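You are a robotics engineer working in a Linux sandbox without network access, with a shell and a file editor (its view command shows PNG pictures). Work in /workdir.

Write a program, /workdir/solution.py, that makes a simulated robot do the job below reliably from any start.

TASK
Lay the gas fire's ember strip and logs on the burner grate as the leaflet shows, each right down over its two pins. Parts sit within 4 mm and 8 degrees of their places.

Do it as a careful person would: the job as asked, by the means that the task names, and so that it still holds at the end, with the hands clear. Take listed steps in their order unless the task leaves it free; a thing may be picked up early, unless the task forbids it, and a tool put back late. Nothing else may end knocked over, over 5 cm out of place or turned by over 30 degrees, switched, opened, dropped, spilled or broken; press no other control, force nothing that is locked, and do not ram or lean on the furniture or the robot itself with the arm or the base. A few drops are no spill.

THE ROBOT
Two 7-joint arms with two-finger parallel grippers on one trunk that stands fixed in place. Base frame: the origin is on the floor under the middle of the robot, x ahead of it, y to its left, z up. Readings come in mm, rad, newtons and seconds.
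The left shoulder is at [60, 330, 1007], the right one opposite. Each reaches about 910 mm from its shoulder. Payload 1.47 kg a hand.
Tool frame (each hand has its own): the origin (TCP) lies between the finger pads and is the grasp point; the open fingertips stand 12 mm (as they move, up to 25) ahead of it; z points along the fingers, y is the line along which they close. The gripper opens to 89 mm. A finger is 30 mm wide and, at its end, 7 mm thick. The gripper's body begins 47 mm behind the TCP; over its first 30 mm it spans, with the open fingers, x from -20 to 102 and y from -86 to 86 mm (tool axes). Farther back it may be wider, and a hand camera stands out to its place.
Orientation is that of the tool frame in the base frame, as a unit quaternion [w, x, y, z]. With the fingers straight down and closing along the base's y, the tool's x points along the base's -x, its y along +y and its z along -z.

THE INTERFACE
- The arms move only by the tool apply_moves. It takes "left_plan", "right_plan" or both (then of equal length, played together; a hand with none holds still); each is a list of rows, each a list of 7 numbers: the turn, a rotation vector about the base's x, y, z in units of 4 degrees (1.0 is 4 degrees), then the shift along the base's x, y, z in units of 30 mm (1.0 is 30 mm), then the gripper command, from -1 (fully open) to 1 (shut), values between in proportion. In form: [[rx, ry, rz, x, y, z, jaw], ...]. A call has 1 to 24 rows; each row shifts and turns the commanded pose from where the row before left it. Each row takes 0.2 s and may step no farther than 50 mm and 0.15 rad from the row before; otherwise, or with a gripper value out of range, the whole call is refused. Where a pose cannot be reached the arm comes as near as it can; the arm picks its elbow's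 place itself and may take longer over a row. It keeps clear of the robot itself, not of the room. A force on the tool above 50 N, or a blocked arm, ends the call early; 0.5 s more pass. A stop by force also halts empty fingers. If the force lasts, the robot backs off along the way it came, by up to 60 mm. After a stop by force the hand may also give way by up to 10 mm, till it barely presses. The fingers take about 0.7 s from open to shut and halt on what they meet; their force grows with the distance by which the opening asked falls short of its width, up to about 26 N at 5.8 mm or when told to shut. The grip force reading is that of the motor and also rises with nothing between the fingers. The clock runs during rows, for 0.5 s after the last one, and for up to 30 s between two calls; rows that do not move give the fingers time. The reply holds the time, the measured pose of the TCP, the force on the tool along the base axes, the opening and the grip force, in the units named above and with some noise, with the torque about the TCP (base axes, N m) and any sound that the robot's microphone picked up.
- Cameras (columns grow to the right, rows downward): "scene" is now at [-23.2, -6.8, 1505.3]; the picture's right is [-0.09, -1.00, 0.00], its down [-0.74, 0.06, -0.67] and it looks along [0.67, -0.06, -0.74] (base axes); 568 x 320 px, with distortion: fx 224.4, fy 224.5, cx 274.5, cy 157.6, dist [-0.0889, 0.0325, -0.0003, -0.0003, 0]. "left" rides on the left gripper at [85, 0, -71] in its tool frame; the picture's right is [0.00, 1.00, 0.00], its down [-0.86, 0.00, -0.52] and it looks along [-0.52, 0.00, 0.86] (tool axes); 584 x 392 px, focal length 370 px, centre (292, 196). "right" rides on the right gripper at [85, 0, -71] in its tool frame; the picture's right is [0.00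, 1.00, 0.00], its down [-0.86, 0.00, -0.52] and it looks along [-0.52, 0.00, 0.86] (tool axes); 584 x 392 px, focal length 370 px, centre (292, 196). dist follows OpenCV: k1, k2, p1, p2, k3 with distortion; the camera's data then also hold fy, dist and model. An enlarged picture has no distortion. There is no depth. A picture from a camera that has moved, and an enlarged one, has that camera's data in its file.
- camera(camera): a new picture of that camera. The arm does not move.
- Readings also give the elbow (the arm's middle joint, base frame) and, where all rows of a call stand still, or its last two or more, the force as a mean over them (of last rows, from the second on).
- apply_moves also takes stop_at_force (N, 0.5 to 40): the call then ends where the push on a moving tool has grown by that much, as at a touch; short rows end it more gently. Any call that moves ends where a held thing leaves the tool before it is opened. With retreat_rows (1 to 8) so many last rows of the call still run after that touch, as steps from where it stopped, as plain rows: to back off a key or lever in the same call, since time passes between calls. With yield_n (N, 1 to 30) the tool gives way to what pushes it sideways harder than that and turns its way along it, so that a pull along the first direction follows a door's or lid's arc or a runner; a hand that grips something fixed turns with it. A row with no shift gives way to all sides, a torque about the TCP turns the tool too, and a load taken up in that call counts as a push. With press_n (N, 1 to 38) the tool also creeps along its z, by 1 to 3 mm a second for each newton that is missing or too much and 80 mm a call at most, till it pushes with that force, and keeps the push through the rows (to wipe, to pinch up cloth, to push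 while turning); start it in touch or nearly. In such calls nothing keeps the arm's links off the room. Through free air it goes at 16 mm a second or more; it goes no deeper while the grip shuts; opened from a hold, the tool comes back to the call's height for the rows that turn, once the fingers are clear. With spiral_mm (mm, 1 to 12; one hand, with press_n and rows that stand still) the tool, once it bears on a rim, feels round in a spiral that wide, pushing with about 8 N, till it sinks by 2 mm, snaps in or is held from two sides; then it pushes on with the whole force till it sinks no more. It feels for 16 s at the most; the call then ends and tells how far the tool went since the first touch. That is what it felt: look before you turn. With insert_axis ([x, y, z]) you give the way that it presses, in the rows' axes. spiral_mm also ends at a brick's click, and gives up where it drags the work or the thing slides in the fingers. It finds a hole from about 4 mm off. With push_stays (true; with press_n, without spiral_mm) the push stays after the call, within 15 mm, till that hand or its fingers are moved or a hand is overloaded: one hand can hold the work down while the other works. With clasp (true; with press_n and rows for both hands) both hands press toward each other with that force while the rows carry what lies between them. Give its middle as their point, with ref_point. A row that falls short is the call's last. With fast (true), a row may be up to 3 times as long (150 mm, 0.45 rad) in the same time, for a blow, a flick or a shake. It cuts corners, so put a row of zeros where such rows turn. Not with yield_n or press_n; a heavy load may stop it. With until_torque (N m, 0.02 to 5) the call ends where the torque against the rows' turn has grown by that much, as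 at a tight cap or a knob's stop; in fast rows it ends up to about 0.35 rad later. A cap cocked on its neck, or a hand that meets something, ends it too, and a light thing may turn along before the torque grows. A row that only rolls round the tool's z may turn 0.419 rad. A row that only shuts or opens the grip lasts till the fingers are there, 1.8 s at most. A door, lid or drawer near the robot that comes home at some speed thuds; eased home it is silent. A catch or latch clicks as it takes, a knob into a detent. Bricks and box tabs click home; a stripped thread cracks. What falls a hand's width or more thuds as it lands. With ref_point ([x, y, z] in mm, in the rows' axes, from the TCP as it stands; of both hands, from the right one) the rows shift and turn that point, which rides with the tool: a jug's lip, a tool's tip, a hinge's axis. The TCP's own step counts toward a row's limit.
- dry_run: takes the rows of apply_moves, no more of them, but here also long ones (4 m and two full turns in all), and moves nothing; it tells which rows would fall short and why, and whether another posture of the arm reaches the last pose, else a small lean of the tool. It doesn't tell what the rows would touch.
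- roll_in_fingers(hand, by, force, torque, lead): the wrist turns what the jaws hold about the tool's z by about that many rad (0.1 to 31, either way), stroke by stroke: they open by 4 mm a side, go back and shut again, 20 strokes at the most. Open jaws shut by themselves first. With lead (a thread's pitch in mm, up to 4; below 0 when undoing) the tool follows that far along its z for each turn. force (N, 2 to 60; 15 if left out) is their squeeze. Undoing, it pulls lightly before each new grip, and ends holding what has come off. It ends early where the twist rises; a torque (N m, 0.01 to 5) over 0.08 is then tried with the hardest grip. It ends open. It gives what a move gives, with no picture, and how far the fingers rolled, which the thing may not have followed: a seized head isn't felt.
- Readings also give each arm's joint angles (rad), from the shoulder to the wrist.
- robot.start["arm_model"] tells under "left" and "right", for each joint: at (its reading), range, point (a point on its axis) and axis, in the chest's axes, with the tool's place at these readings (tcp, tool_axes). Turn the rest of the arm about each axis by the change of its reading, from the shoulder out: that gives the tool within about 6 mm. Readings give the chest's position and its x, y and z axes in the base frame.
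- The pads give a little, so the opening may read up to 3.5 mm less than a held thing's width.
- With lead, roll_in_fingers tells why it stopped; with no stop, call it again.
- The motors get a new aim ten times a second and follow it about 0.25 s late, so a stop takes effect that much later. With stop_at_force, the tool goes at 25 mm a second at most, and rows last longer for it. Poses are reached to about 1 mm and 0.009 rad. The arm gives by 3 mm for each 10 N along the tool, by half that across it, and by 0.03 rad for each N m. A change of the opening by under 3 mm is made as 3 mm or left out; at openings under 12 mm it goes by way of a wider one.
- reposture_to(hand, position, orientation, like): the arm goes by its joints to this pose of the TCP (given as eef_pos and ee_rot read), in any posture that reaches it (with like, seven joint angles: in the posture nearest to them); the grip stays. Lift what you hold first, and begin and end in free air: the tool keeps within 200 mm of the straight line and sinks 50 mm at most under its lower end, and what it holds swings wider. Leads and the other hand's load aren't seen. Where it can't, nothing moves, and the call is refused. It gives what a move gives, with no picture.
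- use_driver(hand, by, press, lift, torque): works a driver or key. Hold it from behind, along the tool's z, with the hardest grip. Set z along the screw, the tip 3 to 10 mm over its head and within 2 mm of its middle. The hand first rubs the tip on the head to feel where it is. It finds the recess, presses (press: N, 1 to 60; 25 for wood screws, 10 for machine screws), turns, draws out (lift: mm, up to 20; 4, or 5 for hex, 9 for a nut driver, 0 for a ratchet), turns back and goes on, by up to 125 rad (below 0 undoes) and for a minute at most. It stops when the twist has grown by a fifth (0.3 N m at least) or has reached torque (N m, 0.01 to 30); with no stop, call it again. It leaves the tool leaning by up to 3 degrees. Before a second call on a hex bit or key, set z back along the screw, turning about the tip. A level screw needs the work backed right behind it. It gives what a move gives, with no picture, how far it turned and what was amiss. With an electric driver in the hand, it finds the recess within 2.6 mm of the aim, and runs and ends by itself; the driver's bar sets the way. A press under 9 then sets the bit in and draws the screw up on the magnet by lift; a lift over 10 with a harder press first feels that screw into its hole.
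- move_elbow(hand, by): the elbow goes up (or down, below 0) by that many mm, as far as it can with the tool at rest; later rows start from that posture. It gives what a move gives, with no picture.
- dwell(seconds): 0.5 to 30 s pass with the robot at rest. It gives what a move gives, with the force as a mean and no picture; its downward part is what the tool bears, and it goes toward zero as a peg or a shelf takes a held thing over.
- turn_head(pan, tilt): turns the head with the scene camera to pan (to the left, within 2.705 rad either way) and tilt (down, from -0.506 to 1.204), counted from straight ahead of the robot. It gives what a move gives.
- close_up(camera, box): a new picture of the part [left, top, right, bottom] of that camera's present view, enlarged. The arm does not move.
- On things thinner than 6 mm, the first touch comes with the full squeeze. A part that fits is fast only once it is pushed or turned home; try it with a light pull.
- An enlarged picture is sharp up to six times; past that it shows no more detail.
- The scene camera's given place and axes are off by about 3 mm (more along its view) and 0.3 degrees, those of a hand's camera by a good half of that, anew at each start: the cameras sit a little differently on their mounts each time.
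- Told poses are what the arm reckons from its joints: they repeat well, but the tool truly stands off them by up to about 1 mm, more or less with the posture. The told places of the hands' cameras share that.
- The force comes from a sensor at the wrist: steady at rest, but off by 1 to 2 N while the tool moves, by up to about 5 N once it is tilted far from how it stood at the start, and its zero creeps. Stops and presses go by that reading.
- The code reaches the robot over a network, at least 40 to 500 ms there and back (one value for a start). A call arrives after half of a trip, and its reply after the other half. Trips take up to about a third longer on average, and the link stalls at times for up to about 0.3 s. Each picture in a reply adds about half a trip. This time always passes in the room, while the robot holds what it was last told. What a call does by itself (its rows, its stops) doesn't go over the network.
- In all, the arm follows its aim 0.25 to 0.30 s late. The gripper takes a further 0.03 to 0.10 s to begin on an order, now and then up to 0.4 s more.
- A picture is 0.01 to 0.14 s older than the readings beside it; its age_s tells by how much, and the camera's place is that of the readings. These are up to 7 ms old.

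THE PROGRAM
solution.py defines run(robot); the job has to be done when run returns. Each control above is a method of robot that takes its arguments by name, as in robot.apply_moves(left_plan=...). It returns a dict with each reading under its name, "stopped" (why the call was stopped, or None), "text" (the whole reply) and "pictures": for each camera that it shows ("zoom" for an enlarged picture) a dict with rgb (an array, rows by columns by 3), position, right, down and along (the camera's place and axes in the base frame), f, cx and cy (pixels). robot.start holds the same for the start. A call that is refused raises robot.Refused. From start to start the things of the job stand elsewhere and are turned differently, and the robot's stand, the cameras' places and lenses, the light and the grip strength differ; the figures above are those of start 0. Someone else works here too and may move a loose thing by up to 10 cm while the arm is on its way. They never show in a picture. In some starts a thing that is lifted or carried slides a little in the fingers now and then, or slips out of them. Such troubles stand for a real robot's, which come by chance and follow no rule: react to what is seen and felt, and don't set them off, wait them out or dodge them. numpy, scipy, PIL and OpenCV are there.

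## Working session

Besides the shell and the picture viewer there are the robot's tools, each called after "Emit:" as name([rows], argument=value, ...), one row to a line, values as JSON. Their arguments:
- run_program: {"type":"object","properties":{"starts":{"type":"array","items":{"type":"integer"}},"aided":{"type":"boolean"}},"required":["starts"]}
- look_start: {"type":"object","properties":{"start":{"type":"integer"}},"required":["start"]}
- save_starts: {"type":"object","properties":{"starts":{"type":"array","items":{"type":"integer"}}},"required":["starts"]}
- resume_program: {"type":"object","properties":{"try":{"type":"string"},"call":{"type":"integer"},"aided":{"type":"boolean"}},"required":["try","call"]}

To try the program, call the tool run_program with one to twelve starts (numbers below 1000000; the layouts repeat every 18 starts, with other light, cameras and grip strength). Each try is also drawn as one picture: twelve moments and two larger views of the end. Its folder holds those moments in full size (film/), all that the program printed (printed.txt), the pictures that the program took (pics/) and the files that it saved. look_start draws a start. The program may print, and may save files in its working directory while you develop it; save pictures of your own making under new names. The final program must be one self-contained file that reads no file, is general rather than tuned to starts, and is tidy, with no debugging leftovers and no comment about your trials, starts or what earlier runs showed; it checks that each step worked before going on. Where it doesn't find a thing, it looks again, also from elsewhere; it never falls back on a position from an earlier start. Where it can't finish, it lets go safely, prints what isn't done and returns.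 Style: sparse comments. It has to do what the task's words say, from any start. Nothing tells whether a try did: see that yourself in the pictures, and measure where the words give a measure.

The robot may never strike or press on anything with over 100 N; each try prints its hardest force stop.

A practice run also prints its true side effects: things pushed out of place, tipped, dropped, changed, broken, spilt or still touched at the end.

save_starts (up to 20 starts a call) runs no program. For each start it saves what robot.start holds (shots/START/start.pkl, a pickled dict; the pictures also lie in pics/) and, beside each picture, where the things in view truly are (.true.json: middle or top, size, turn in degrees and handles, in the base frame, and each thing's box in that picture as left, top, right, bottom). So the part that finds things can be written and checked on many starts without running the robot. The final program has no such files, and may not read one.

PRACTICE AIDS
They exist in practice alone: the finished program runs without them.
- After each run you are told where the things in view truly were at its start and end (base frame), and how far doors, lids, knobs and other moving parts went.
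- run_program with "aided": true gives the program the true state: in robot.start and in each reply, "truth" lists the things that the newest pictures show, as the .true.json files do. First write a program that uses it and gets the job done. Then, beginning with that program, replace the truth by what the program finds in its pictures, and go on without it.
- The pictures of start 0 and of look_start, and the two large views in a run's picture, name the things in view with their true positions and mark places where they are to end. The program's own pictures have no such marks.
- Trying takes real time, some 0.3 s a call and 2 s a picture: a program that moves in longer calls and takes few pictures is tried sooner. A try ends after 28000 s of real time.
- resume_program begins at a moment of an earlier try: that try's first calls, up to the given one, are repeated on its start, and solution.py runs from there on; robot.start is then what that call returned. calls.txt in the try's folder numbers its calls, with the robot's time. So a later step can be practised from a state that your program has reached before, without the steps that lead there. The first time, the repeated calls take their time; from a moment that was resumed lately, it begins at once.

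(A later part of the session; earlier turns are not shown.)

```bash
cd /workdir; cat src/a_kit.py src/c_rig.py
```

```text
"""Lays a gas fire's ember strip and logs over their pins, in the leaflet's order.

Lengths are in mm. A part's frame lies in the middle of its underside, with x along it and z up.
The grate's lies on the table under the middle of the pan, with x toward the gas inlet and y away
from the prongs.
"""
import itertools
from collections import namedtuple
from functools import lru_cache

import cv2
import numpy as np
from scipy.optimize import least_squares
from scipy.spatial.transform import Rotation

TABLE_Z = 740.0
UP = np.array([0.0, 0.0, 1.0])
SIDE = {"left": 1.0, "right": -1.0}

HOLE_RADIUS = 4.4
PIN_HEIGHT = 19.0
BAR_TOP = 50.0
BACK, MIDDLE, FRONT = 63.3, -32.7, -82.7
GRATE = "burner grate"

# span: between its holes; studs: x of the pins that it carries; pins: (carrier, x, y) of those that it goes over
Part = namedtuple("Part", "name length width height span studs pins")
PARTS = {part.name: part for part in (
    Part("ember strip", 260, 28, 22, 150.0, (), ((GRATE, -75, FRONT), (GRATE, 75, FRONT))),
    Part("long oak log", 335, 53, 48, 300.0, (-50, 50), ((GRATE, -150, BACK), (GRATE, 150, BACK))),
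    Part("split log", 190, 47, 48, 150.0, (0,), ((GRATE, 0, MIDDLE), (GRATE, 150, MIDDLE))),
    Part("charred log", 125, 47, 48, 75.0, (0,), ((GRATE, -150, MIDDLE), (GRATE, -75, MIDDLE))),
    Part("grey log", 145, 39, 36, 99.2, (0,), (("split log", 0, 0), ("long oak log", 50, 0))),
    Part("birch log", 165, 39, 36, 114.55, (0,), (("charred log", 0, 0), ("long oak log", -50, 0))),
    Part("thin branch", 225, 29, 26, 143.75, (), (("birch log", 0, 0), ("grey log", 0, 0))),
)}

# Mean and spread of (log green, log red/green, log green/blue), counted from the table top's.
COLOURS = {
    "ember strip": ((-0.69, 0.56, 0.34), (0.35, 0.11, 0.17)),
    "long oak log": ((-0.74, 0.15, 0.06), (0.22, 0.045, 0.07)),
    "split log": ((-0.02, 0.06, 0.14), (0.17, 0.035, 0.045)),
    "charred log": ((-1.12, -0.08, -0.24), (0.22, 0.03, 0.04)),
    "grey log": ((-0.37, -0.11, -0.25), (0.22, 0.03, 0.04)),
    "birch log": ((0.26, -0.13, -0.23), (0.19, 0.03, 0.04)),
    "thin branch": ((-0.71, 0.29, 0.13), (0.24, 0.055, 0.07)),
    GRATE: ((-0.86, -0.12, -0.23), (0.24, 0.03, 0.06)),
    "table": ((0.0, 0.0, 0.0), (0.11, 0.022, 0.025)),
    "shadow": ((-0.35, 0.02, 0.0), (0.25, 0.035, 0.04)),
}


# ---------------------------------------------------------------- geometry

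def unit(v):
    return v / (np.linalg.norm(v, axis=-1, keepdims=True) + 1e-12)


def rot(vector):
    return Rotation.from_rotvec(vector).as_matrix()


def rotvec(matrix):
    return Rotation.from_matrix(matrix).as_rotvec()


def pose(place=(0, 0, 0), axes=np.eye(3)):
    frame = np.zeros(np.broadcast_shapes(np.shape(place)[:-1], np.shape(axes)[:-2]) + (4, 4))
    frame[..., :3, :3], frame[..., :3, 3], frame[..., 3, 3] = axes, place, 1
    return frame


def twist(six):
    return pose(six[..., :3], rot(six[..., 3:]))


def level(place, yaw):
    return pose(place, rot(UP * yaw))


def yaw_of(frame):
    return np.arctan2(frame[1, 0], frame[0, 0])


def roll_of(frame):
    return np.arctan2(frame[2, 1], frame[2, 2])


def wrap(angle):
    return (angle + np.pi) % (2 * np.pi) - np.pi


def shifted(frame, by):
    return pose(by) @ frame


def apply(frame, points):
    return np.asarray(points) @ frame[:3, :3].T + frame[:3, 3]


def apply_all(frames, points):
    return points @ frames[:, :3, :3].transpose(0, 2, 1) + frames[:, None, :3, 3]


def local(frame, points):
    return (np.asarray(points) - frame[:3, 3]) @ frame[:3, :3]


def lattice(*axes):
    return np.array(list(itertools.product(*axes)), float)


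def tool_axes(heading, pitch=0.0, roll=0.0):
    """Fingers down, the camera toward heading; pitch lifts the camera's side, roll is about the heading."""
    angles = np.stack(np.broadcast_arrays(heading, roll, -pitch), -1)
    return Rotation.from_euler("ZXY", angles).as_matrix() * (1, -1, -1)


HALF_TURN = level((0, 0, 0), np.pi)
CORNERS = lattice((-1, 1), (-1, 1), (-1, 1))

# A box whose edges along x are rounded.
Solid = namedtuple("Solid", "frame half radius", defaults=(0.0,))


def distance(solids, points):
    nearest = np.full(points.shape[:-1], np.inf)
    for frame, half, radius in solids:
        x, y, z = np.moveaxis(np.abs(local(frame, points)) - half + (0, radius, radius), -1, 0)
        across = np.hypot(np.maximum(y, 0), np.maximum(z, 0)) + np.minimum(np.maximum(y, z), 0) - radius
        nearest = np.minimum(nearest, np.maximum(x, across))
    return nearest


def pin_solid(frame, x, y, z):
    return Solid(frame @ pose((x, y, z + PIN_HEIGHT / 2)), np.array([3.5, 3.5, PIN_HEIGHT / 2]))


def grate_body(frame):
    solids = [Solid(frame @ pose((0, 0, 27.3)), np.array([178.8, 99.1, 12.0]))]
    for x in (-150, -75, 0, 75, 150):
        solids.append(Solid(frame @ pose((x, -11.65, 44.5)), np.array([5.6, 114.55, 5.2])))
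        solids.append(Solid(frame @ pose((x, -126.5, 60.2), rot([0.44, 0, 0])), np.array([5.65, 4.15, 16.0])))
    return solids


def solids_of(name, frame):
    if name == GRATE:
        pins = [pin[1:] for part in PARTS.values() for pin in part.pins if pin[0] == GRATE]
        inlet = Solid(frame @ pose((192, 58, 26)), np.array([13.0, 10.0, 10.0]))
        return grate_body(frame) + [inlet] + [pin_solid(frame, x, y, BAR_TOP) for x, y in pins]
    part = PARTS[name]
    half = np.array([part.length, part.width, part.height]) / 2
    body = Solid(frame @ pose(UP * half[2]), half, 0.7 * half.min())
    return [body] + [pin_solid(frame, x, 0, part.height) for x in part.studs]


def holes_of(part):
    return lattice((-part.span / 2, part.span / 2), (0,), (part.height,))


def spine_of(part, count):
    return lattice(np.linspace(-0.5, 0.5, count) * part.length, (0,), (part.height / 2,))


def skin_of(part):
    around = np.arange(16) * np.pi / 8
    ring = np.stack([0 * around, np.cos(around) * part.width / 2, np.sin(around) * part.height / 2], 1)
    return (spine_of(part, part.length // 10)[:, None] + ring).reshape(-1, 3)


def back_of(part):
    """Points all over the part's upper side."""
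    points = lattice(np.arange(3, part.length - 3) - part.length / 2, np.linspace(-0.36, 0.36, 25) * part.width, (0,))
    points[:, 2] = part.height / 2 * (1 + (1 - abs(2 * points[:, 1] / part.width) ** 2.6) ** (1 / 2.6))
    return points


def middle_of(part, frame):
    return frame @ pose(UP * part.height / 2)


def rolled(part, frame, angle):
    return middle_of(part, frame) @ pose(axes=rot(np.multiply.outer(angle, (1.0, 0, 0)))) @ pose(-UP * part.height / 2)


def breadth(part, roll):
    """The part's width when rolled by that much."""
    return np.linalg.norm([part.width * np.cos(roll), part.height * np.sin(roll)], 1.6, axis=0)


def lying(part, roll):
    """The pose of the part that rests on the plane z = 0, rolled by that much."""
    return rolled(part, pose(UP * (breadth(part, roll + np.pi / 2) - part.height) / 2), roll)


def gap(part, one, other):
    """How far apart two poses put the part's holes, whichever end is which."""
    ends = np.vstack([holes_of(part), holes_of(part) * (1, 1, 0)])
    return min(np.linalg.norm(apply(one, ends) - apply(other, ends * (way, 1, 1)), axis=1).max() for way in (1, -1))


def seat_of(part, frames):
    """Where the part belongs, given where its carriers are."""
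    a, b = [apply(frames[name], (x, y, BAR_TOP if name == GRATE else PARTS[name].height)) for name, x, y in part.pins]
    return level((a + b) / 2, np.arctan2(b[1] - a[1], b[0] - a[0]))



# ---------------------------------------------------------------- the robot

FULL_OPENING = 88.8
HAND_CAMERA = pose((85, 0, -71), rot([0, -0.544, 0]) @ rot([0, 0, np.pi / 2]))


class Setback(Exception):
    """A step didn't work."""


def shoulder(hand):
    return np.array([60.0, 330.0 * SIDE[hand], 1007.0])


def spare_reach(hand, tools):
    """How much farther the arm could stretch at these tool poses."""
    along = tools[..., :3, 2]
    back = shoulder(hand) - (tools[..., :3, 3] - 247 * along)
    axial = (back * along).sum(-1)
    return 644 - np.hypot(np.linalg.norm(back - axial[..., None] * along, axis=-1) - 76, axial)


def outward(hand, point):
    return unit((point - shoulder(hand)) * (1, 1, 0))


def drawn_in(hand, tool):
    while spare_reach(hand, tool) < 0 and np.linalg.norm((tool[:3, 3] - shoulder(hand))[:2]) > 300:
        tool = shifted(tool, -3 * outward(hand, tool[:3, 3]))
    return tool


def backed(tool, by):
    return tool @ pose((0, 0, -by))


def finger_reach(opening):
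    return np.sqrt(55.0 ** 2 - (opening / 2 - 8.9) ** 2) - 30.0


class Arm:
    def __init__(self, model, chest):
        self.at, self.axes = np.array(model["at"]), unit(np.array(model["axis"]))
        self.points = np.array(model["point"]) + chest
        self.tool = pose(np.array(model["tcp"]) + chest, np.array(model["tool_axes"]).T)

    def forward(self, angles):
        frame, points, axes = np.eye(4), [], []
        for point, axis, turn in zip(self.points, self.axes, rot(self.axes * (angles - self.at)[:, None])):
            points.append(apply(frame, point))
            axes.append(frame[:3, :3] @ axis)
            frame = frame @ pose(point - turn @ point, turn)
        return frame @ self.tool, np.array(points), np.array(axes)

    def posture(self, target):
        """Joint angles for this tool pose, with the elbow up and the forearm untwisted."""
        angles, stiffness = np.array([0, 0.5, 0, 1.4, 0, 1.2, 0]), np.array([0.05, 0, 1, 0, 0.5, 0, 0])
        for step in range(80):
            tool, points, axes = self.forward(angles)
            error = np.r_[(target - tool)[:3, 3] / 300, rotvec(target[:3, :3] @ tool[:3, :3].T)]
            jacobian = np.vstack([np.cross(axes, tool[:3, 3] - points).T / 300, axes.T])
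            change = jacobian.T @ np.linalg.solve(jacobian @ jacobian.T + 1e-3 * np.eye(6), error)
            if step < 60:
                idle = np.linalg.svd(jacobian)[2][-1]
                change -= 0.5 * idle * (idle @ (stiffness * angles))
            angles = angles + change * min(1, 0.3 / (abs(change).max() + 1e-9))
            angles[3] = max(angles[3], 0.45)
        angles[6] = wrap(angles[6])
        return angles


class Rig:
    """The robot with its latest readings, what it was last told, and its cameras' errors."""

    SWING_HEIGHT = TABLE_Z + 250

    def __init__(self, robot):
        self.robot, self.state = robot, robot.start
        self.arms = {hand: Arm(robot.start["arm_model"][hand], robot.start["chest position"]) for hand in SIDE}
        self.aims = {hand: self.tool(hand) for hand in SIDE}
        self.openings = dict.fromkeys(SIDE, FULL_OPENING)
        self.mounts = {camera: np.zeros(6) for camera in ("scene", *SIDE)}
        self.overview = None

    def tool(self, hand):
        w, x, y, z = self.state[hand + "_ee_rot"]
        return pose(self.state[hand + "_eef_pos"], Rotation.from_quat([x, y, z, w]).as_matrix())

    def opening(self, hand):
        return self.state[hand + "_opening"]

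    def wrench(self, hand):
        return np.array([self.state[hand + "_ft_force"], self.state[hand + "_moment"]])

    def move(self, hand, path=(), opening=None, stride=40.0, rest=0, **options):
        """Goes straight from pose to pose, at most stride in a row; gives why it was stopped, or None."""
        if opening is not None:
            self.openings[hand] = min(opening, FULL_OPENING)
        jaw, rows = float(1 - 2 * self.openings[hand] / FULL_OPENING), []
        for target in path:
            shift, turn = (target - self.aims[hand])[:3, 3], rotvec(target[:3, :3] @ self.aims[hand][:3, :3].T)
            count = int(max(np.linalg.norm(shift) / stride, np.linalg.norm(turn) / 0.14)) + 1
            rows += [(np.r_[np.degrees(turn) / 4, shift / 30] / count).tolist() + [jaw]] * count
            self.aims[hand] = target
        rows += [[0.0] * 6 + [jaw]] * rest
        for first in range(0, len(rows), 24):
            self.state = self.robot.apply_moves(**{hand + "_plan": rows[first:first + 24]}, **options)
            if self.state["stopped"]:
                self.aims[hand] = self.tool(hand)
                return self.state["stopped"]
        return None

    def lag(self, hand):
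        return np.linalg.norm((self.tool(hand) - self.aims[hand])[:3, 3])

    def go(self, hand, path, **options):
        stopped = self.move(hand, path, **options)
        if not stopped and self.lag(hand) > 5:
            stopped = self.move(hand, rest=3)
        if stopped or self.lag(hand) > 5:
            self.aims[hand] = self.tool(hand)
            raise Setback(f"the {hand} hand didn't arrive: {stopped or 'out of reach'}")

    def raised(self, hand, tool):
        return drawn_in(hand, shifted(tool, UP * max(0, self.SWING_HEIGHT - tool[2, 3])))

    def swing(self, hand, target):
        """Goes to target over the top of everything, and arrives in an easy posture."""
        if self.tool(hand)[2, 3] < self.SWING_HEIGHT - 10:
            self.move(hand, [self.raised(hand, self.tool(hand))])
        above = self.raised(hand, target)
        x, y, z, w = Rotation.from_matrix(above[:3, :3]).as_quat().tolist()
        try:
            self.state = self.robot.reposture_to(hand=hand, position=above[:3, 3].tolist(), orientation=[w, x, y, z],
                                                 like=self.arms[hand].posture(above).tolist())
            self.aims[hand] = self.tool(hand) if self.state["stopped"] else above
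        except self.robot.Refused:
            self.move(hand, [above])

    def park(self, hand):
        aside = pose((260, 560 * SIDE[hand], 1020), tool_axes(0.87 * SIDE[hand], 0.09))
        if np.linalg.norm((self.tool(hand) - aside)[:3, 3]) > 10:
            self.swing(hand, aside)

    def look(self, camera):
        return View(self.robot.camera(camera=camera)["pictures"][camera], self.mounts[camera])

    def zoom(self, camera, whole, points, margin=0.0):
        """An enlarged view of the points, of which whole is the camera's present view."""
        pixels = whole.project((np.reshape(points, (-1, 1, 3)) + margin * CORNERS).reshape(-1, 3))
        low = np.clip(pixels.min(0), 0, whole.size - 16)
        box = np.r_[low, np.clip(pixels.max(0), low + 16, whole.size)].tolist()
        return View(self.robot.close_up(camera=camera, box=box)["pictures"]["zoom"], self.mounts[camera])

    def face_table(self, pan):
        self.state = self.robot.turn_head(pan=pan, tilt=0.8)
        self.state = self.robot.dwell(seconds=0.5)
        self.overview = self.look("scene")

    def table_views(self):
        return [self.zoom("scene", self.overview, middle + CORNERS * (165, 195, 0))
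                for middle in lattice((590, 890), (-640, -280, 80, 440), (TABLE_Z + 20,))]
```

```bash
cd /workdir; cat src/d_plan.py
```

```text
# ---------------------------------------------------------------- planning

SAG = 10.0  # room under a carried part for sliding in the fingers


class Relief:
    """How high the things on the table stand, grown by a margin, on a grid of millimetres."""

    CORNER, SHAPE = np.array([200, -1100]), np.array([1000, 2000])

    def __init__(self, solids, margin):
        self.top = np.full(self.SHAPE, TABLE_Z + margin - 1.5, np.float32)
        around = np.arange(16) * np.pi / 8
        faces = np.vstack([np.stack([0 * around, np.cos(around), np.sin(around)], 1), [[1, 0, 0], [-1, 0, 0]]])
        for frame, half, radius in solids:
            corners = apply(frame, CORNERS * (half + margin))[:, :2] - self.CORNER
            low, high = np.clip([corners.min(0), corners.max(0) + 2], 0, self.SHAPE).astype(int)
            x, y = np.ogrid[low[0]:high[0], low[1]:high[1]]
            x, y = x + self.CORNER[0] - frame[0, 3], y + self.CORNER[1] - frame[1, 3]
            roof, floor = np.inf, -np.inf
            for face in faces if radius else faces[abs(faces).max(1) > 0.99]:
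                out = abs(face) @ (half - (0, radius, radius)) + radius * np.linalg.norm(face[1:]) + margin
                nx, ny, nz = frame[:3, :3] @ face
                if nz >= 0:
                    roof = np.minimum(roof, (out - nx * x - ny * y) / (nz + 1e-6))
                else:
                    floor = np.maximum(floor, (out - nx * x - ny * y) / (nz - 1e-6))
            patch = self.top[low[0]:high[0], low[1]:high[1]]
            np.maximum(patch, np.where(roof > floor, roof + frame[2, 3], 0), out=patch)

    def lack(self, points):
        """How far each set of points would have to rise to be clear."""
        cells = np.clip((points[..., :2] - self.CORNER + 0.5).astype(int), 0, self.SHAPE - 1)
        return (self.top[cells[..., 0], cells[..., 1]] - points[..., 2]).max(-1)


# A finger's points are counted from the inner edge of its tip; the housing's lie in the tool frame.
FINGER = np.vstack([lattice(np.linspace(-16, 16, 7), (0, 7), (0,)), lattice((-8, 0, 8), (10, 13), (-8,)),
                    lattice((-13, 0, 13), (16,), (-42,)), lattice((-6, 6), (24,), (-49,)),
                    lattice((-6, 6), (32,), (-57,)), lattice((0,), (40,), (-64,)), lattice((0,), (48,), (-72,))])
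HOUSING = np.vstack([lattice(np.linspace(-20, 28, 7), (-50, -30, -10, 0, 10, 30, 50), (-47,)),
                     lattice((-52, -42, -32), (-17, 0, 17), (-80,)), lattice((72, 83, 94, 105), (-20, 0, 20), (-64,)),
                     lattice((105,), (-20, 20), (-97,)), lattice((-50, 0, 50), (-50, 0, 50), (-130, -240))])


def gripper_points(openings):
    openings = np.asarray(openings, float)[..., None]
    finger = FINGER + np.stack([0 * openings, openings / 2, finger_reach(openings - 6)], -1)
    return np.concatenate([finger, finger * (1, -1, 1), HOUSING + 0 * finger[..., :1, :]], -2)


# tool: its pose in the part's frame; width: the part's between the fingers
Grip = namedtuple("Grip", "tool width cost")
Errand = namedtuple("Errand", "cost hand grip start goal path")
# The shut fingers go from the tool pose first to last on a part's back, which rolls it.
Stroke = namedtuple("Stroke", "hand first last")


def pick(grips, which):
    return Grip(*(column[which] for column in grips))


def cheapest(costs, count):
    order = np.argsort(costs)[:count]
    return order[np.isfinite(costs[order])]


@lru_cache(None)
def grips_of(part, around=0):
    """All the ways to hold the part from about that many degrees round it, as one Grip of arrays."""
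    offsets = [x for x in (12, 25, 38, 55, 75) if x < part.length / 2 - 30] + [min(part.length / 2 - 17, 110)]
    offsets = np.array([x for x in offsets if x * part.height < 2700])
    rolls = np.array([6, 12, 16, 20, 24, 28, 31, 35])
    facing, pitch, roll, offset, depth = lattice(
        (0, np.pi), np.radians([-10, 0, 10, 20, 30, 40, 52]), np.radians(around + np.r_[0, rolls, -rolls]),
        np.r_[0, offsets, -offsets], [x for x in (-2.5, 0, 1.5, 3, 5, 7.5, 10, 13, 17) if x < part.height / 2 - 2]).T
    axes, width = tool_axes(facing, pitch, roll), breadth(part, roll)
    places = np.outer(offset, (1, 0, 0)) + UP * part.height / 2 - axes[:, :, 2] * (finger_reach(width) - depth)[:, None]
    tools = pose(places, axes)

    skew = abs(wrap(4 * roll)) / 4
    bite = depth + 8 * np.tan(abs(pitch).clip(0, 0.7)) - 0.2 * width * np.sin(skew)
    heft = part.length * part.width * part.height / 4e5
    holes = apply_all(np.linalg.inv(tools @ HAND_CAMERA), holes_of(part))
    blind = (abs(holes[..., 1]) + 8 > 0.53 * holes[..., 2]).all(1)
    costs = (skew / 0.3) ** 2 + 0.8 * (skew > 0.01) + (pitch / 0.5) ** 2 + (offset * heft / 25) ** 2 + 0.7 * blind
    costs += ((10 - bite).clip(0) / 4) ** 2 + (17 - bite).clip(0) / 15 + 3 * (abs(offset) > min(part.length / 2 - 30, 80))

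    clear = distance(solids_of(part.name, np.eye(4)), apply_all(tools, HOUSING)).min(1) > 4
    for stud in part.studs:
        x, y, z = apply_all(np.linalg.inv(tools), lattice((stud,), (0,), part.height + np.array([5, PIN_HEIGHT]))).T
        clear &= ((abs(x) > 21) | (abs(y) < width / 2 - 4) | (z > finger_reach(width) + 4)).all(0)
    return pick(Grip(tools, width, costs), clear)


def landings(part, roll):
    """Yields the poses over a spot in which to let go of a part that is rolled by that much, and their costs."""
    if abs(roll) < 1.1:
        yield np.eye(4), 0.0
    if abs(roll) > 0.5:
        yield lying(part, np.sign(roll) * np.pi / 2), 12.0
        for turn, drop in lattice((1.1, 1.2, 1.3, 1.4), (0, 3, 6)):
            left = max(abs(roll) - turn, 0)
            if not 0.5 < left < np.pi / 2:
                yield shifted(lying(part, np.sign(roll) * left), drop * UP), 1 + 9 * left + 0.25 * drop


class Planner:
    """Finds a hand, a grip and a way for one part among all the other things."""

    def __init__(self, part, solids, table, eye, shunned=()):
        self.part, self.table, self.eye, self.shunned = part, table, eye, shunned
        self.tight, self.easy, self.wide = [Relief(solids, margin) for margin in (1.5, 4.0, 14.0)]

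    def crowding(self, tools, openings):
        """The cost of coming close to things with the hand at these poses and on its way out of them."""
        points, along = apply_all(tools, gripper_points(openings)), tools[:, None, :3, 2]
        points = np.concatenate([points - back * along for back in (0, 12, 30, 60)], 1)
        return np.where(self.tight.lack(points) > 0, np.inf, 0.7 * (self.easy.lack(points) > 0))

    @staticmethod
    def strain(hand, tools):
        spare = np.minimum(spare_reach(hand, tools), spare_reach(hand, shifted(tools, 40 * UP)))
        facing = (unit(tools[..., :3, 0] * (1, 1, 0)) * outward(hand, tools[..., :3, 3])).sum(-1)
        return np.where((spare > 0) & (facing > -0.8), 0.3 * (1 - facing) + np.maximum(0, 1 - spare / 12), np.inf)

    def priced(self, hand, grips, frame):
        """The grips that work where the part lies at frame, with what they cost there added."""
        grips = grips._replace(cost=grips.cost + self.strain(hand, frame @ grips.tool))
        grips = pick(grips, np.isfinite(grips.cost))
        grips = grips._replace(cost=grips.cost + self.crowding(frame @ grips.tool, grips.width + 6))
        return pick(grips, cheapest(grips.cost, None))

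    def takings(self, start):
        around = -15 * round(np.degrees(roll_of(start)) / 15) if abs(roll_of(start)) > 0.7 else 0
        grips = grips_of(self.part, around)
        for grip in self.shunned:
            unlike = np.linalg.norm((grips.tool - grip.tool) / (0.3, 0.3, 0.3, 15), axis=(1, 2))
            grips = grips._replace(cost=grips.cost + 3 * np.exp(-unlike ** 2 / 2))
        return {hand: self.priced(hand, grips, start) for hand in SIDE}

    def ease(self, start):
        return min(grips.cost.min(initial=99) for grips in self.takings(start).values())

    def widest_opening(self, tool, width):
        openings = width + np.array([20, 14, 10, 8, 6])
        costs = self.crowding(np.array([tool] * len(openings)), openings)
        return openings[costs.argmin() if np.isfinite(costs).any() else -1]

    def path(self, hand, grip, start, goal):
        """The cost and the part's poses of a low way over the table from above start to above goal."""
        first, last = middle_of(self.part, start), middle_of(self.part, goal)
        turn, shift = rotvec(last[:3, :3] @ first[:3, :3].T), (last - first)[:3, 3]
        points = np.vstack([skin_of(self.part), apply(grip.tool, gripper_points(grip.width))])
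        share = np.linspace(0, 1, int(np.linalg.norm(shift) / 25 + np.linalg.norm(turn) / 0.15) + 6)[:, None]
        best = (np.inf, None)
        for bulge, haste in lattice((0, 25, 50, 90, 130, 180), (1, 0.7, 1.6)):
            places = first[:3, 3] + share * shift
            places -= bulge * np.sin(np.pi * share) * outward(hand, places)
            frames = pose(places, rot(share ** haste * turn) @ first[:3, :3]) @ pose(-UP * self.part.height / 2)
            height = frames[:, 2, 3] + np.maximum(self.wide.lack(apply_all(frames, points)), -shift[2] * share[:, 0])
            height = np.max([height, np.r_[height[1:], 0], np.r_[0, height[:-1]]], 0) + SAG
            frames[:, 2, 3] = np.minimum(np.maximum.accumulate(height), np.maximum.accumulate(height[::-1])[::-1])
            margins = edge_margin(self.table, places)
            tools = frames @ grip.tool
            facing = (unit(tools[:, :3, 0] * (1, 1, 0)) * outward(hand, tools[:, :3, 3])).sum(1)
            if spare_reach(hand, tools).min() > -2 and facing.min() > -0.85 and margins.min() >= min(60, margins[0]):
                cost = (height.max() - TABLE_Z + 0.2 * bulge + 3 * abs(haste - 1)) / 100 + 0.2 * np.linalg.norm(turn)
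                best = min(best, (cost, frames), key=lambda found: found[0])
        return best

    def first_workable(self, choices, start):
        """The cheapest errand from the first few of the (cost, hand, grip, goal) that have a way."""
        errands = []
        for cost, hand, grip, goal in sorted(choices, key=lambda choice: choice[0]):
            extra, path = self.path(hand, grip, start, goal)
            if path is not None:
                errands.append(Errand(cost + extra, hand, grip, start, goal, path))
            if len(errands) == 4:
                break
        return min(errands, key=lambda errand: errand.cost, default=None)

    def free_spots(self):
        """Poses on the table with room for the part and in plain sight, and what it costs that things are near."""
        x, y, yaw = lattice(range(520, 880, 20), range(-700, 500, 25), np.arange(12) * np.pi / 6).T
        frames = pose(np.stack([x, y, 0 * x + TABLE_Z], 1), rot(np.outer(yaw, UP)))
        outline = skin_of(self.part)[::4] * (1, 1, 0) + UP * 15
        points = apply_all(frames, outline * (1, 1.5, 1))
        frames = frames[(self.wide.lack(points) < 0) & (edge_margin(self.table, points).min(1) > 25)]
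        holes = apply_all(frames, holes_of(self.part))
        rays = np.concatenate([holes + far * unit(self.eye - holes) for far in range(0, 240, 10)], 1)
        frames = frames[self.wide.lack(rays) < 0]
        nearness = sum(0.5 * (self.wide.lack(apply_all(frames, outline * (1.1, k, 1))) > 0) for k in (2.5, 3.5))
        rolling_off = edge_margin(self.table, apply_all(frames, lattice((0,), (-160, 160), (0,)))).min(1).clip(None, 0)
        return frames, nearness - rolling_off / 30

    def to_seat(self, start, seat):
        choices = []
        for (hand, grips), goal in itertools.product(self.takings(start).items(), (seat, seat @ HALF_TURN)):
            grips = self.priced(hand, grips, goal)
            choices += [(cost, hand, pick(grips, number), goal) for number, cost in enumerate(grips.cost[:30])]
        return self.first_workable(choices, start)

    def best_at(self, hand, grips, frames, exact):
        """The least cost of the first of the grips at each of the frames, and which grip has it."""
        grips = pick(grips, slice(100 if exact else 30))
        tools = frames[:, None] @ grips.tool
        costs = grips.cost + self.strain(hand, tools)
        if exact:
            costs += [self.crowding(row, grips.width + 6) for row in tools]
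        return costs.min(1), costs.argmin(1)

    def to_spot(self, start, seat):
        """The errand that brings the part to where it is easiest to take to its seat from, and rights it."""
        spots, toll = self.free_spots()
        far = np.linalg.norm((spots - start)[:, :3, 3], axis=1)
        toll += 2 + far / 300 + 0.2 * abs(spots - start)[:, :2, 0].sum(1) + 5 * (far < 60) * (start[2, 2] > 0.99)
        onward = [(hand, self.priced(hand, grips_of(self.part), goal)) for hand in SIDE for goal in (seat, seat @ HALF_TURN)]
        legs = []
        for (hand, grips), (landing, cost) in itertools.product(self.takings(start).items(), landings(self.part, roll_of(start))):
            grips = pick(grips, apply_all(landing @ grips.tool, gripper_points(grips.width + 6))[..., 2].min(1) > 0)
            if len(grips.cost):
                legs.append((hand, grips, landing, cost))

        def totals(exact):
            later = np.min([self.best_at(hand, grips, spots, exact)[0] for hand, grips in onward if len(grips.cost)], 0)
            for hand, grips, landing, cost in legs:
                least, numbers = self.best_at(hand, grips, spots @ landing, exact)
                yield 0.4 * least + cost + later + toll, numbers

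        if not (legs and len(spots) and any(len(grips.cost) for _, grips in onward)):
            return None
        short = np.argsort(np.min([total for total, _ in totals(False)], 0))[:50]
        spots, toll = spots[short], toll[short]
        return self.first_workable([(total[k], hand, pick(grips, numbers[k]), spots[k] @ landing)
                                    for (hand, grips, landing, _), (total, numbers) in zip(legs, totals(True))
                                    for k in cheapest(total, 20)], start)

    def stroke(self, start):
        """How to roll a part that lies on its side on the table back toward upright; or None."""
        part, roll = self.part, roll_of(start)
        flat, radius = level((*middle_of(part, start)[:2, 3], TABLE_Z), yaw_of(start)), 0.26 * (part.width + part.height)
        if abs(roll) < 0.6 or middle_of(part, start)[2, 3] > TABLE_Z + radius + 5 or abs(start[2, 0]) > 0.03:
            return None
        way, travel = np.sign(roll), radius * (abs(roll) - 0.25)
        if travel > 42:
            travel -= radius * 1.45
        landed = apply(flat @ pose((0, way * travel, 4)), skin_of(part))
        if self.tight.lack(landed) > 0 or edge_margin(self.table, landed).min() < 15:
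            return None
        heading, lean, offset = lattice((-np.pi / 2, np.pi / 2), np.linspace(-0.5, 0.5, 5), (0, -22, 22, -34, 34)).T
        tips = np.stack([offset, 0 * offset - way * (travel / 2 + 2), 0 * offset + breadth(part, roll + np.pi / 2)], 1)
        firsts = backed(flat @ pose(tips, tool_axes(heading, 0.0, lean)), finger_reach(0))
        lasts = shifted(firsts, 2 * way * travel * flat[:3, 1])
        costs = (lean / 0.4) ** 2 + abs(offset) / 30 + self.crowding(firsts, 0 * lean + 6) + self.crowding(lasts, 0 * lean + 6)
        for stud in part.studs:
            costs[abs(offset - stud) < 20 + PIN_HEIGHT * np.tan(abs(lean))] = np.inf
        costs = np.array([costs + self.strain(hand, firsts) + self.strain(hand, lasts) for hand in SIDE])
        hand, best = np.unravel_index(costs.argmin(), costs.shape)
        return Stroke(list(SIDE)[hand], firsts[best], lasts[best]) if np.isfinite(costs).any() else None

    def errand(self, start, seat):
        direct = self.to_seat(start, seat) if start[2, 2] > 0.98 else None
        if direct and direct.cost < 6:
            return direct
        return min(filter(None, (direct, self.to_spot(start, seat))), key=lambda errand: errand.cost, default=None)
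```

```bash
cd /workdir; cat src/e_world.py src/f_job.py
```

```text
# ---------------------------------------------------------------- keeping track of things

def viewpoint(hand, point, spin=0.0, lean=0.0, sway=0.0):
    """A tool pose whose camera looks at point, leaning outward by at least lean and sideways by sway."""
    away = outward(hand, point)
    for lean in np.arange(lean, 1.2, 0.03):
        axes = rot(away * sway) @ rot(np.cross(away, UP) * lean) @ tool_axes(np.arctan2(away[1], away[0]) + spin, 0.544)
        tool = pose(point - axes @ apply(HAND_CAMERA, (0, 0, 370)), axes)
        if spare_reach(hand, tool) > 15:
            break
    return tool


class World:
    """Where the things are, and the ways to find that out."""

    def __init__(self, rig):
        self.rig = rig
        self.frames, self.barks, self.laid = {}, {}, []
        self.table, self.leaflet, self.map = None, [], None

    def solids(self, but=None):
        return self.leaflet + [solid for name, frame in self.frames.items() if name != but for solid in solids_of(name, frame)]

    def bounds(self):
        """Stand-ins for whatever stands beside the table."""
        sides = self.table[:, 1].min() - 330, self.table[:, 1].max() + 330
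        return [Solid(pose((700, y, 1000)), np.array([500.0, 200.0, 1000.0])) for y in sides]

    def visit(self, hand, tool):
        self.rig.swing(hand, tool)
        self.rig.move(hand, [tool], opening=FULL_OPENING, rest=2)
        return self.rig.look(hand)

    def views_around(self, point, sways):
        hand = "left" if point[1] > 0 else "right"
        relief, views = Relief(self.solids() + self.bounds(), 45), []
        for sway in sways:
            for share, farther in lattice((1, 0.6), (0, 60, 120)):
                tool = drawn_in(hand, backed(viewpoint(hand, point, sway=sway * share), farther))
                if relief.lack(apply(tool, gripper_points(FULL_OPENING))) < 0 and tool[2, 3] > point[2] + 110:
                    views.append(self.visit(hand, tool))
                    break
        self.rig.park(hand)
        return views

    def find_grate(self, views, plan):
        """The grate's pose and the share of its outline that fits."""
        free = plan.inside(self.table) & ~plan.hidden_by(self.leaflet)
        chance = sum(plan.chance[name] for name in {GRATE, "charred log", *self.laid})
        _, middle, yaw = plan.find_bar(chance * free, 365, 210)
        middle = at_height(plan.eye, middle, TABLE_Z + 28) - 28 * UP
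        return max((fit_grate(views, level(middle, yaw + turn), (14, 8, 4, 2)) for turn in (0, np.pi)), key=lambda fit: fit[1])

    def explore(self):
        """Finds the table and the grate, sets the cameras right by the grate, then finds the parts."""
        rig = self.rig
        for hand in SIDE:
            rig.park(hand)
        for pan in (-0.1, 0.2, -0.4):
            rig.face_table(pan)
            views = rig.table_views()
            plan = TableMap(views)
            self.table = plan.table_top()
            self.leaflet = plan.leaflet(self.table)
            frame, share = self.find_grate(views, plan)
            say("grate share %.2f" % share)  #DBG
            if share > 0.3:
                break
        else:
            raise Setback("the grate is not to be seen")
        views = [rig.zoom("scene", rig.overview, apply(frame, (x, -15, 45) + CORNERS * (105, 130, 30))) for x in (-90, 90)]
        for hand in SIDE:
            for spin, lean in ((0, 0.2), (1.4, 0.3), (2.3, 0.6), (-1.4, 0.6)):
                views.append(self.visit(hand, viewpoint(hand, apply(frame, (0, -10, 45)), spin * SIDE[hand], lean)))
            rig.park(hand)
        self.frames[GRATE], share = calibrate(views, rig.mounts, frame)
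        say("mounts", {k: v * [1, 1, 1, 1e3, 1e3, 1e3] for k, v in rig.mounts.items()}, "share %.2f" % share, versus(GRATE, self.frames[GRATE]))  #DBG
        if share < 0.3:
            raise Setback("the cameras don't agree on where the grate is")
        self.survey()
        for name, part in PARTS.items():
            if not part.studs and name in self.frames:
                for view in self.views_around(self.frames[name][:3, 3], (0,)):
                    self.barks[name] = Bark(part, view, fit_level(part, self.frames[name], [view]))

    def survey(self, handled=None, goal=None):
        """Brings everything up to date after a part was handled; goal is where it was let go, if it got there."""
        views = self.rig.table_views()
        before, self.map = self.map, TableMap(views)
        changed = self.map.changes(before) if before else ~self.map.hidden_by(self.solids())
        explained = solids_of(handled.name, self.frames.pop(handled.name)) if handled else []
        self.follow_grate(views)
        if handled:
            if not self.confirm(handled, goal, views):
                self.search(handled, goal, changed | self.map.hidden_by(explained))
            self.judge(handled)
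            if handled.name in self.frames:
                explained += solids_of(handled.name, self.frames[handled.name])
        unexplained = changed & ~self.map.hidden_by([Solid(solid.frame, solid.half + 10) for solid in explained])
        for name, part in PARTS.items():
            old = self.frames.get(name)
            place = self.map.hidden_by([] if old is None else solids_of(name, old))
            share = unexplained[place].mean() if place.any() else 1.0
            if part is handled or share < (0.6 if name in self.laid else 0.08) or self.confirm(part, old, views):
                continue
            self.search(part, old if share < 0.3 else None, changed | place, [] if before else views)
            self.judge(part)

    def follow_grate(self, views):
        old, others = self.frames[GRATE], self.solids(but=GRATE)
        _, standing = fit_grate(views, old, (2,), others)
        frame, share = fit_grate(views, old, (8, 4, 2), others)
        if max(standing, share) < 0.15:
            frame, share = fit_grate(views, self.find_grate(views, self.map)[0], (2,), others)
        say("     grate %.2f %.2f" % (standing, share), off(old, frame))  #DBG
        if share > standing + 0.15:
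            for name in (GRATE, *self.laid):
                self.frames[name] = frame @ np.linalg.inv(old) @ self.frames[name]

    def confirm(self, part, expected, views):
        """Whether the head sees the part upright where it is expected."""
        if expected is None or expected[2, 2] < 0.999:
            return False
        frame = level_pose(part, sight_holes(views, part, expected, 5), expected[2, 3])
        if frame is None:
            closer = self.rig.zoom("scene", self.rig.overview, apply(expected, holes_of(part)), 15)
            frame = level_pose(part, sight_holes([closer], part, expected, 5), expected[2, 3])
        if frame is None or gap(part, frame, expected) > 2.5:
            return False
        self.frames[part.name] = frame
        return True

    def search(self, part, expected, changed, views=()):
        """Looks for the part; its pose stays as it is if it isn't found."""
        for guess in self.guesses(part, expected, changed):
            frame = None if guess is None else self.inspect(part, guess, views)
            if frame is not None:
                self.frames[part.name] = frame
                if not views: say("  found", part.name, "%s roll %.0f pitch %.0f %s" % (middle_of(part, frame)[:3, 3], np.degrees(roll_of(frame)), np.degrees(np.arcsin(frame[2, 0])), versus(part.name, frame)))  #DBG
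                return
        say("  NOT FOUND", part.name, TRUE.get(part.name))  #DBG

    def guesses(self, part, expected, changed):
        """Yields rough poses of the part, or None; looks with a hand's camera once the head's has no more."""
        others = self.solids(but=part.name)
        relief = Relief(others, 0)
        yield expected
        yield self.map.find_part(part, self.table, changed & ~self.map.hidden_by(self.leaflet), relief)
        yield self.map.find_part(part, self.table, ~self.map.hidden_by(others), relief)
        for aside in ((100, 0, 0), (50, -400, 0), (0, 400, 0)):
            for view in self.views_around(self.frames[GRATE][:3, 3] + aside + 60 * UP, (0,)):
                plan = TableMap([view])
                yield plan.find_part(part, self.table, ~plan.hidden_by(others), relief)
                yield plan.find_part(part, self.table, ~plan.hidden_by(self.leaflet), relief)

    def inspect(self, part, guess, views):
        """The part's pose near guess, or None. The head's views will do for one that nothing has upset."""
        frame = level_pose(part, sight_holes(views, part, guess, 30), TABLE_Z)
        if frame is not None:
            return frame
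        middle = middle_of(part, guess)[:3, 3]
        views = [self.rig.zoom("scene", self.rig.overview, middle, part.length / 2 + 20)]
        views += self.views_around(middle, (0.6, 0, -0.6))
        frame = locate(part, [Witness(part, view, self.table, self.solids()) for view in views], guess, self.barks.get(part.name))
        if frame is None:
            return None
        x, y, z = middle_of(part, frame)[:3, 3] - UP * part.height / 2
        for ground in (TABLE_Z, self.seat(part)[2, 3]):
            if abs(z - ground) + abs(frame[2, 0]) * part.span / 2 < 3 and abs(roll_of(frame)) < 0.18:
                return fit_level(part, level((x, y, ground), yaw_of(frame)), views)
        return frame

    def seat(self, part):
        carriers = {name: self.frames[name] if name in (GRATE, *self.laid) else self.seat(PARTS[name]) for name, _, _ in part.pins}
        return seat_of(part, carriers)

    def judge(self, part):
        """Counts the part as laid if it is right down over its pins."""
        self.laid = [name for name in self.laid if name != part.name]
        frame, seat = self.frames.get(part.name), self.seat(part)
        if frame is not None and gap(part, frame, seat) < 3.5:
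            say("  SEATED %.1f" % gap(part, frame, seat), versus(part.name, frame))  #DBG
            self.laid.append(part.name)
            # The pins tell about as much as the cameras do.
            askew = wrap(2 * (yaw_of(frame) - yaw_of(seat))) / 2
            self.frames[part.name] = level((frame + seat)[:3, 3] / 2, yaw_of(seat) + askew / 2)


# ---------------------------------------------------------------- the job

class Trip:
    """One errand, carried out."""

    ON_CLOSING = np.array([1.0, 0.8, 0.4, 0.035, 0.004, 0.01])
    ON_THE_WAY = np.array([1.5, 0.3, 2.0, 0.03, 0.025, 0.003])

    def __init__(self, rig, planner, errand):
        self.rig, self.planner, self.errand = rig, planner, errand
        self.part, self.hand, self.grip = planner.part, errand.hand, errand.grip
        self.held = self.gripped = self.bark = None

    def holding(self):
        return self.held is not None and self.rig.opening(self.hand) > self.grip.width - 10

    def pivot(self, frame):
        x = local(frame, apply(self.rig.tool(self.hand), (0, 0, 15)))[0]
        return middle_of(self.part, frame) @ pose((x, 0, 0))

    def head_view(self, frame):
        return self.rig.zoom("scene", self.rig.overview, apply(frame, holes_of(self.part)), 20)

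    def take(self):
        rig, part, hand, frame = self.rig, self.part, self.hand, self.errand.start
        lookout = drawn_in(hand, backed(frame @ self.grip.tool, 95))
        rig.swing(hand, lookout)
        rig.go(hand, [lookout], opening=self.planner.widest_opening(frame @ self.grip.tool, self.grip.width), rest=2)
        note("lookout", rig, hand)  #DBG
        if self.grip.tool[2, 2] < -0.5 and abs(self.grip.tool[2, 1]) < 0.6:
            views = [rig.look(hand), self.head_view(frame)]
            if not sight_holes(views, part, frame, 6):
                raise Setback(f"the {part.name} is no longer where it was")
            frame = fit_level(part, frame, views)
            self.bark = Bark(part, views[0], frame)
        tool = frame @ self.grip.tool
        rig.go(hand, [drawn_in(hand, backed(tool, 65))])
        rig.move(hand, [backed(tool, 45), tool], stride=4, stop_at_force=5, rest=1)
        note("down", rig, hand)  #DBG
        if np.linalg.norm((rig.tool(hand) - tool)[:3, 3]) > 4:
            raise Setback(f"the fingers met something over the {part.name}")
        rig.move(hand, opening=0, rest=1)
        note("shut %.1f" % self.grip.width, rig, hand)  #DBG
        if abs(rig.opening(hand) - self.grip.width) > 7:
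            raise Setback(f"the fingers missed the {part.name}")
        if self.bark:
            view = rig.look(hand)
            frame = self.measure(view, frame, frame, self.ON_CLOSING, head=False)
            if frame is None:
                raise Setback(f"the {part.name} is not in the fingers as it should be")
            self.bark = Bark(part, view, frame)
        self.held = self.gripped = np.linalg.inv(rig.tool(hand)) @ frame

    def measure(self, view, unmoved, guess, play, head=True):
        """The pose of the part in the fingers, or None; unmoved is what it would be if nothing had slid."""
        part, pivot = self.part, self.pivot(unmoved)
        for wide in (2.5, 5.0):
            near, frame, likeness = self.bark.find(view, guess, pivot, play * (wide, 1, wide, 1, wide, 1))
            if likeness > 0.4:
                frame = fit_held(unmoved, pivot, play, near, [])
                break
        else:
            near, frame = [], guess
        reach = 7 if near or not head else 18
        own = sight_holes([view], part, frame, reach)
        far = sight_holes([self.head_view(frame)], part, frame, reach) if head or not near + own else []
        fitted = fit_held(unmoved, pivot, play, near + own, far) if near + own + far else None
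        say("     like %.2f" % likeness, *(["lost"] if fitted is None else [off(unmoved, fitted), *[tell(s, fitted) for s in own], "|", *[tell(s, fitted) for s in far], versus(part.name, fitted)]))  #DBG
        return fitted

    def track(self):
        """Where the held part is now."""
        if not self.holding():
            raise Setback(f"the {self.part.name} slipped out of the fingers")
        tool = self.rig.tool(self.hand)
        if self.bark:
            frame = self.measure(self.rig.look(self.hand), tool @ self.gripped, tool @ self.held, self.ON_THE_WAY)
            if frame is not None:
                self.held = np.linalg.inv(tool) @ frame
        return tool @ self.held

    def aim_for(self, target):
        """What to tell the hand for the part to come to target."""
        return target @ np.linalg.inv(self.rig.tool(self.hand) @ self.held) @ self.rig.aims[self.hand]

    def line_up(self, target):
        for _ in range(3):
            self.rig.go(self.hand, [self.aim_for(target)], stride=5, stop_at_force=8, rest=2)
            note("hover", self.rig, self.hand)  #DBG
            if gap(self.part, self.track(), target) < 1.2:
                break

    def sink(self, depth, force):
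        target = shifted(self.rig.aims[self.hand], -depth * UP)
        return self.rig.move(self.hand, [target], stride=2.5, stop_at_force=force, rest=2)

    def give_way(self, idle):
        """Levels the part and moves it a little the way that the pins push it; whether they do."""
        frame = self.rig.tool(self.hand) @ self.held
        force, moment = self.rig.wrench(self.hand) - idle
        moment += np.cross((self.rig.tool(self.hand) - frame)[:3, 3] / 1000, force)
        shift, turn = np.clip(0.6 * force * (1, 1, 0), -1.3, 1.3), np.clip(0.025 * moment[2], -0.008, 0.008)
        say("     wrench", force, moment * 10, "shift", shift, "%.2f" % np.degrees(turn))  #DBG
        target = level(frame[:3, 3] + shift + UP * abs(frame[2, 0]) * self.part.span / 2, yaw_of(frame) + turn)
        self.rig.move(self.hand, [self.aim_for(target)], stride=2, stop_at_force=6)
        return np.linalg.norm(shift) > 0.4

    def insert(self):
        """Lowers the part over its pins; tries a little to the sides if it comes down on their tips."""
        goal, feet = self.errand.goal, holes_of(self.part) * (1, 1, 0)
        goal = goal @ twist(MISS())  #DBG
        self.track()
        for x, y in ((0, 0), (0, 3), (0, -3), (3, 0), (-3, 0)):
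            self.line_up(goal @ pose((x, y, PIN_HEIGHT + 7)))
            idle, rise = self.rig.wrench(self.hand), np.full(2, PIN_HEIGHT + 7)
            for force in (4, 4, 6, 8):
                self.sink(rise.max() + 1, force)
                note("lowered", self.rig, self.hand)  #DBG
                rise = apply(self.track(), feet)[:, 2] - goal[2, 3]
                say("     rise", rise)  #DBG
                if rise.mean() < 3 or force == 8 or not self.give_way(idle) and force > 4:
                    break
            if rise.mean() < PIN_HEIGHT - 8 and rise.max() < PIN_HEIGHT - 3:
                return
            self.rig.go(self.hand, [shifted(self.rig.aims[self.hand], (PIN_HEIGHT + 10 - rise.min()) * UP)], stride=5, rest=2)
            self.track()
        raise Setback(f"the {self.part.name} won't go over its pins")

    def set_down(self, target):
        frame = self.track()
        self.rig.go(self.hand, [self.aim_for(pose((*target[:2, 3], frame[2, 3]), target[:3, :3]))], stride=10, rest=1)
        for _ in range(2):
            rise = (self.rig.tool(self.hand) @ self.held - target)[2, 3]
            if rise > 2:
                self.sink(rise + 1, 4)
                note("set down", self.rig, self.hand)  #DBG

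    def take_back(self):
        """Puts the part back where it came from, or else down where it is."""
        tools = self.errand.path @ self.grip.tool
        here = np.linalg.norm((tools - self.rig.tool(self.hand))[:, :3, 3], axis=1).argmin()
        try:
            self.rig.go(self.hand, tools[here::-1], stride=25, rest=2)
            self.set_down(self.errand.start)
        except Setback:
            if self.holding():
                self.sink(self.rig.tool(self.hand)[2, 3] - TABLE_Z, 4)

    def let_go(self):
        rig, hand = self.rig, self.hand
        width = rig.opening(hand) if rig.openings[hand] == 0 and rig.opening(hand) > 10 else 0
        if width:
            rig.move(hand, opening=self.planner.widest_opening(rig.tool(hand), width), rest=1)
        rig.move(hand, [drawn_in(hand, backed(rig.aims[hand], 70))], stride=15)
        rig.park(hand)

    def carry_out(self):
        """Whether the part got to its goal."""
        try:
            self.take()
            self.rig.go(self.hand, self.errand.path @ self.grip.tool, stride=25, rest=2)
            note("carried", self.rig, self.hand)  #DBG
            if middle_of(self.part, self.errand.goal)[2, 3] > TABLE_Z + BAR_TOP:
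                self.insert()
            else:
                self.set_down(self.errand.goal)
            return True
        except Setback as setback:
            print(f"Setback: {setback}.")
            note("setback", self.rig, self.hand)  #DBG
            if self.holding():
                self.take_back()
            return False
        finally:
            self.let_go()


def roll_over(rig, stroke):
    hand, above = stroke.hand, shifted(stroke.first, 40 * UP)
    rig.swing(hand, above)
    rig.move(hand, [above], opening=0, stride=25, rest=2)
    touched = rig.move(hand, [shifted(stroke.first, -8 * UP)], stride=2.5, stop_at_force=3)
    note("touched %.1f" % (rig.tool(hand) - stroke.first)[2, 3], rig, hand)  #DBG
    if touched and abs((rig.tool(hand) - stroke.first)[2, 3]) < 7:
        rig.move(hand, [shifted(rig.aims[hand], (stroke.last - stroke.first)[:3, 3])], stride=3.6, press_n=5)
        note("stroked", rig, hand)  #DBG
        rig.look(hand); say("     tilts", [t.get("tilt") for t in TRUE.values() if t.get("tilt")])  #DBG
        rig.aims[hand] = rig.tool(hand)
    rig.move(hand, [shifted(rig.aims[hand], 40 * UP)], stride=8)
    rig.park(hand)


class Job:
    TRIPS_PER_PART = 9

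    def __init__(self, robot):
        self.rig = Rig(robot)
        self.world = World(self.rig)
        self.failed = {name: [] for name in PARTS}

    def planner(self, part, extra=()):
        solids = self.world.solids(but=part.name) + self.world.bounds() + list(extra)
        return Planner(part, solids, self.world.table, self.rig.overview.eye, shunned=self.failed[part.name][1:])

    def neighbours(self, part, frame, within):
        """The other loose parts near the part at frame."""
        loose = [other for name, other in PARTS.items() if name in self.world.frames and name not in (part.name, *self.world.laid)]
        return [other for other in loose if
                distance(solids_of(part.name, frame), apply(self.world.frames[other.name], skin_of(other))).min() < within]

    def options(self, part):
        """Yields planners and errands that bring the part nearer to being laid, the best first."""
        world, seat = self.world, self.world.seat(part)

        def aside(other):
            planner = self.planner(other)
            return planner, planner.to_spot(world.frames[other.name], world.seat(other))

        for other in self.neighbours(part, seat, 80):
            frame = world.frames[other.name]
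            if self.planner(other, solids_of(part.name, seat)).ease(frame) > self.planner(other).ease(frame) + 3:
                yield aside(other)
        planner = self.planner(part)
        yield from map(aside, self.neighbours(part, seat, 5))
        yield planner, planner.stroke(world.frames[part.name])
        yield planner, planner.errand(world.frames[part.name], seat)
        yield from map(aside, self.neighbours(part, world.frames[part.name], 40))

    def build(self):
        world, trips = self.world, dict.fromkeys(PARTS, 0)
        world.explore()
        while len(world.laid) < len(PARTS):
            part = next(part for name, part in PARTS.items() if name not in world.laid)
            trips[part.name] += 1
            if trips[part.name] > self.TRIPS_PER_PART:
                raise Setback(f"the {part.name} could not be laid")
            if part.name not in world.frames:
                world.survey()
                if part.name not in world.frames:
                    raise Setback(f"the {part.name} is not to be found")
                continue
            planner, errand = next((option for option in self.options(part) if option[1]), (None, None))
            if errand is None:
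                raise Setback(f"no hand can get at the {part.name}")
            if isinstance(errand, Stroke):
                say(part.name, "stroke", errand.hand)  #DBG
                roll_over(self.rig, errand)
                world.survey(part)
                continue
            say(planner.part.name, describe(planner.part, errand))  #DBG
            arrived = Trip(self.rig, planner, errand).carry_out()
            if not arrived:
                self.failed[planner.part.name].append(errand.grip)
            world.survey(planner.part, errand.goal if arrived else None)


def run(robot):
    robot = Spy(robot)  #DBG
    job = Job(robot)
    try:
        job.build()
        print("All seven parts are down over their pins.")
    except (Setback, robot.Refused) as setback:
        print(f"Stopped: {setback}. Not laid:", ", ".join(name for name in PARTS if name not in job.world.laid))
    finally: robot.finish(job.world)  #DBG
```

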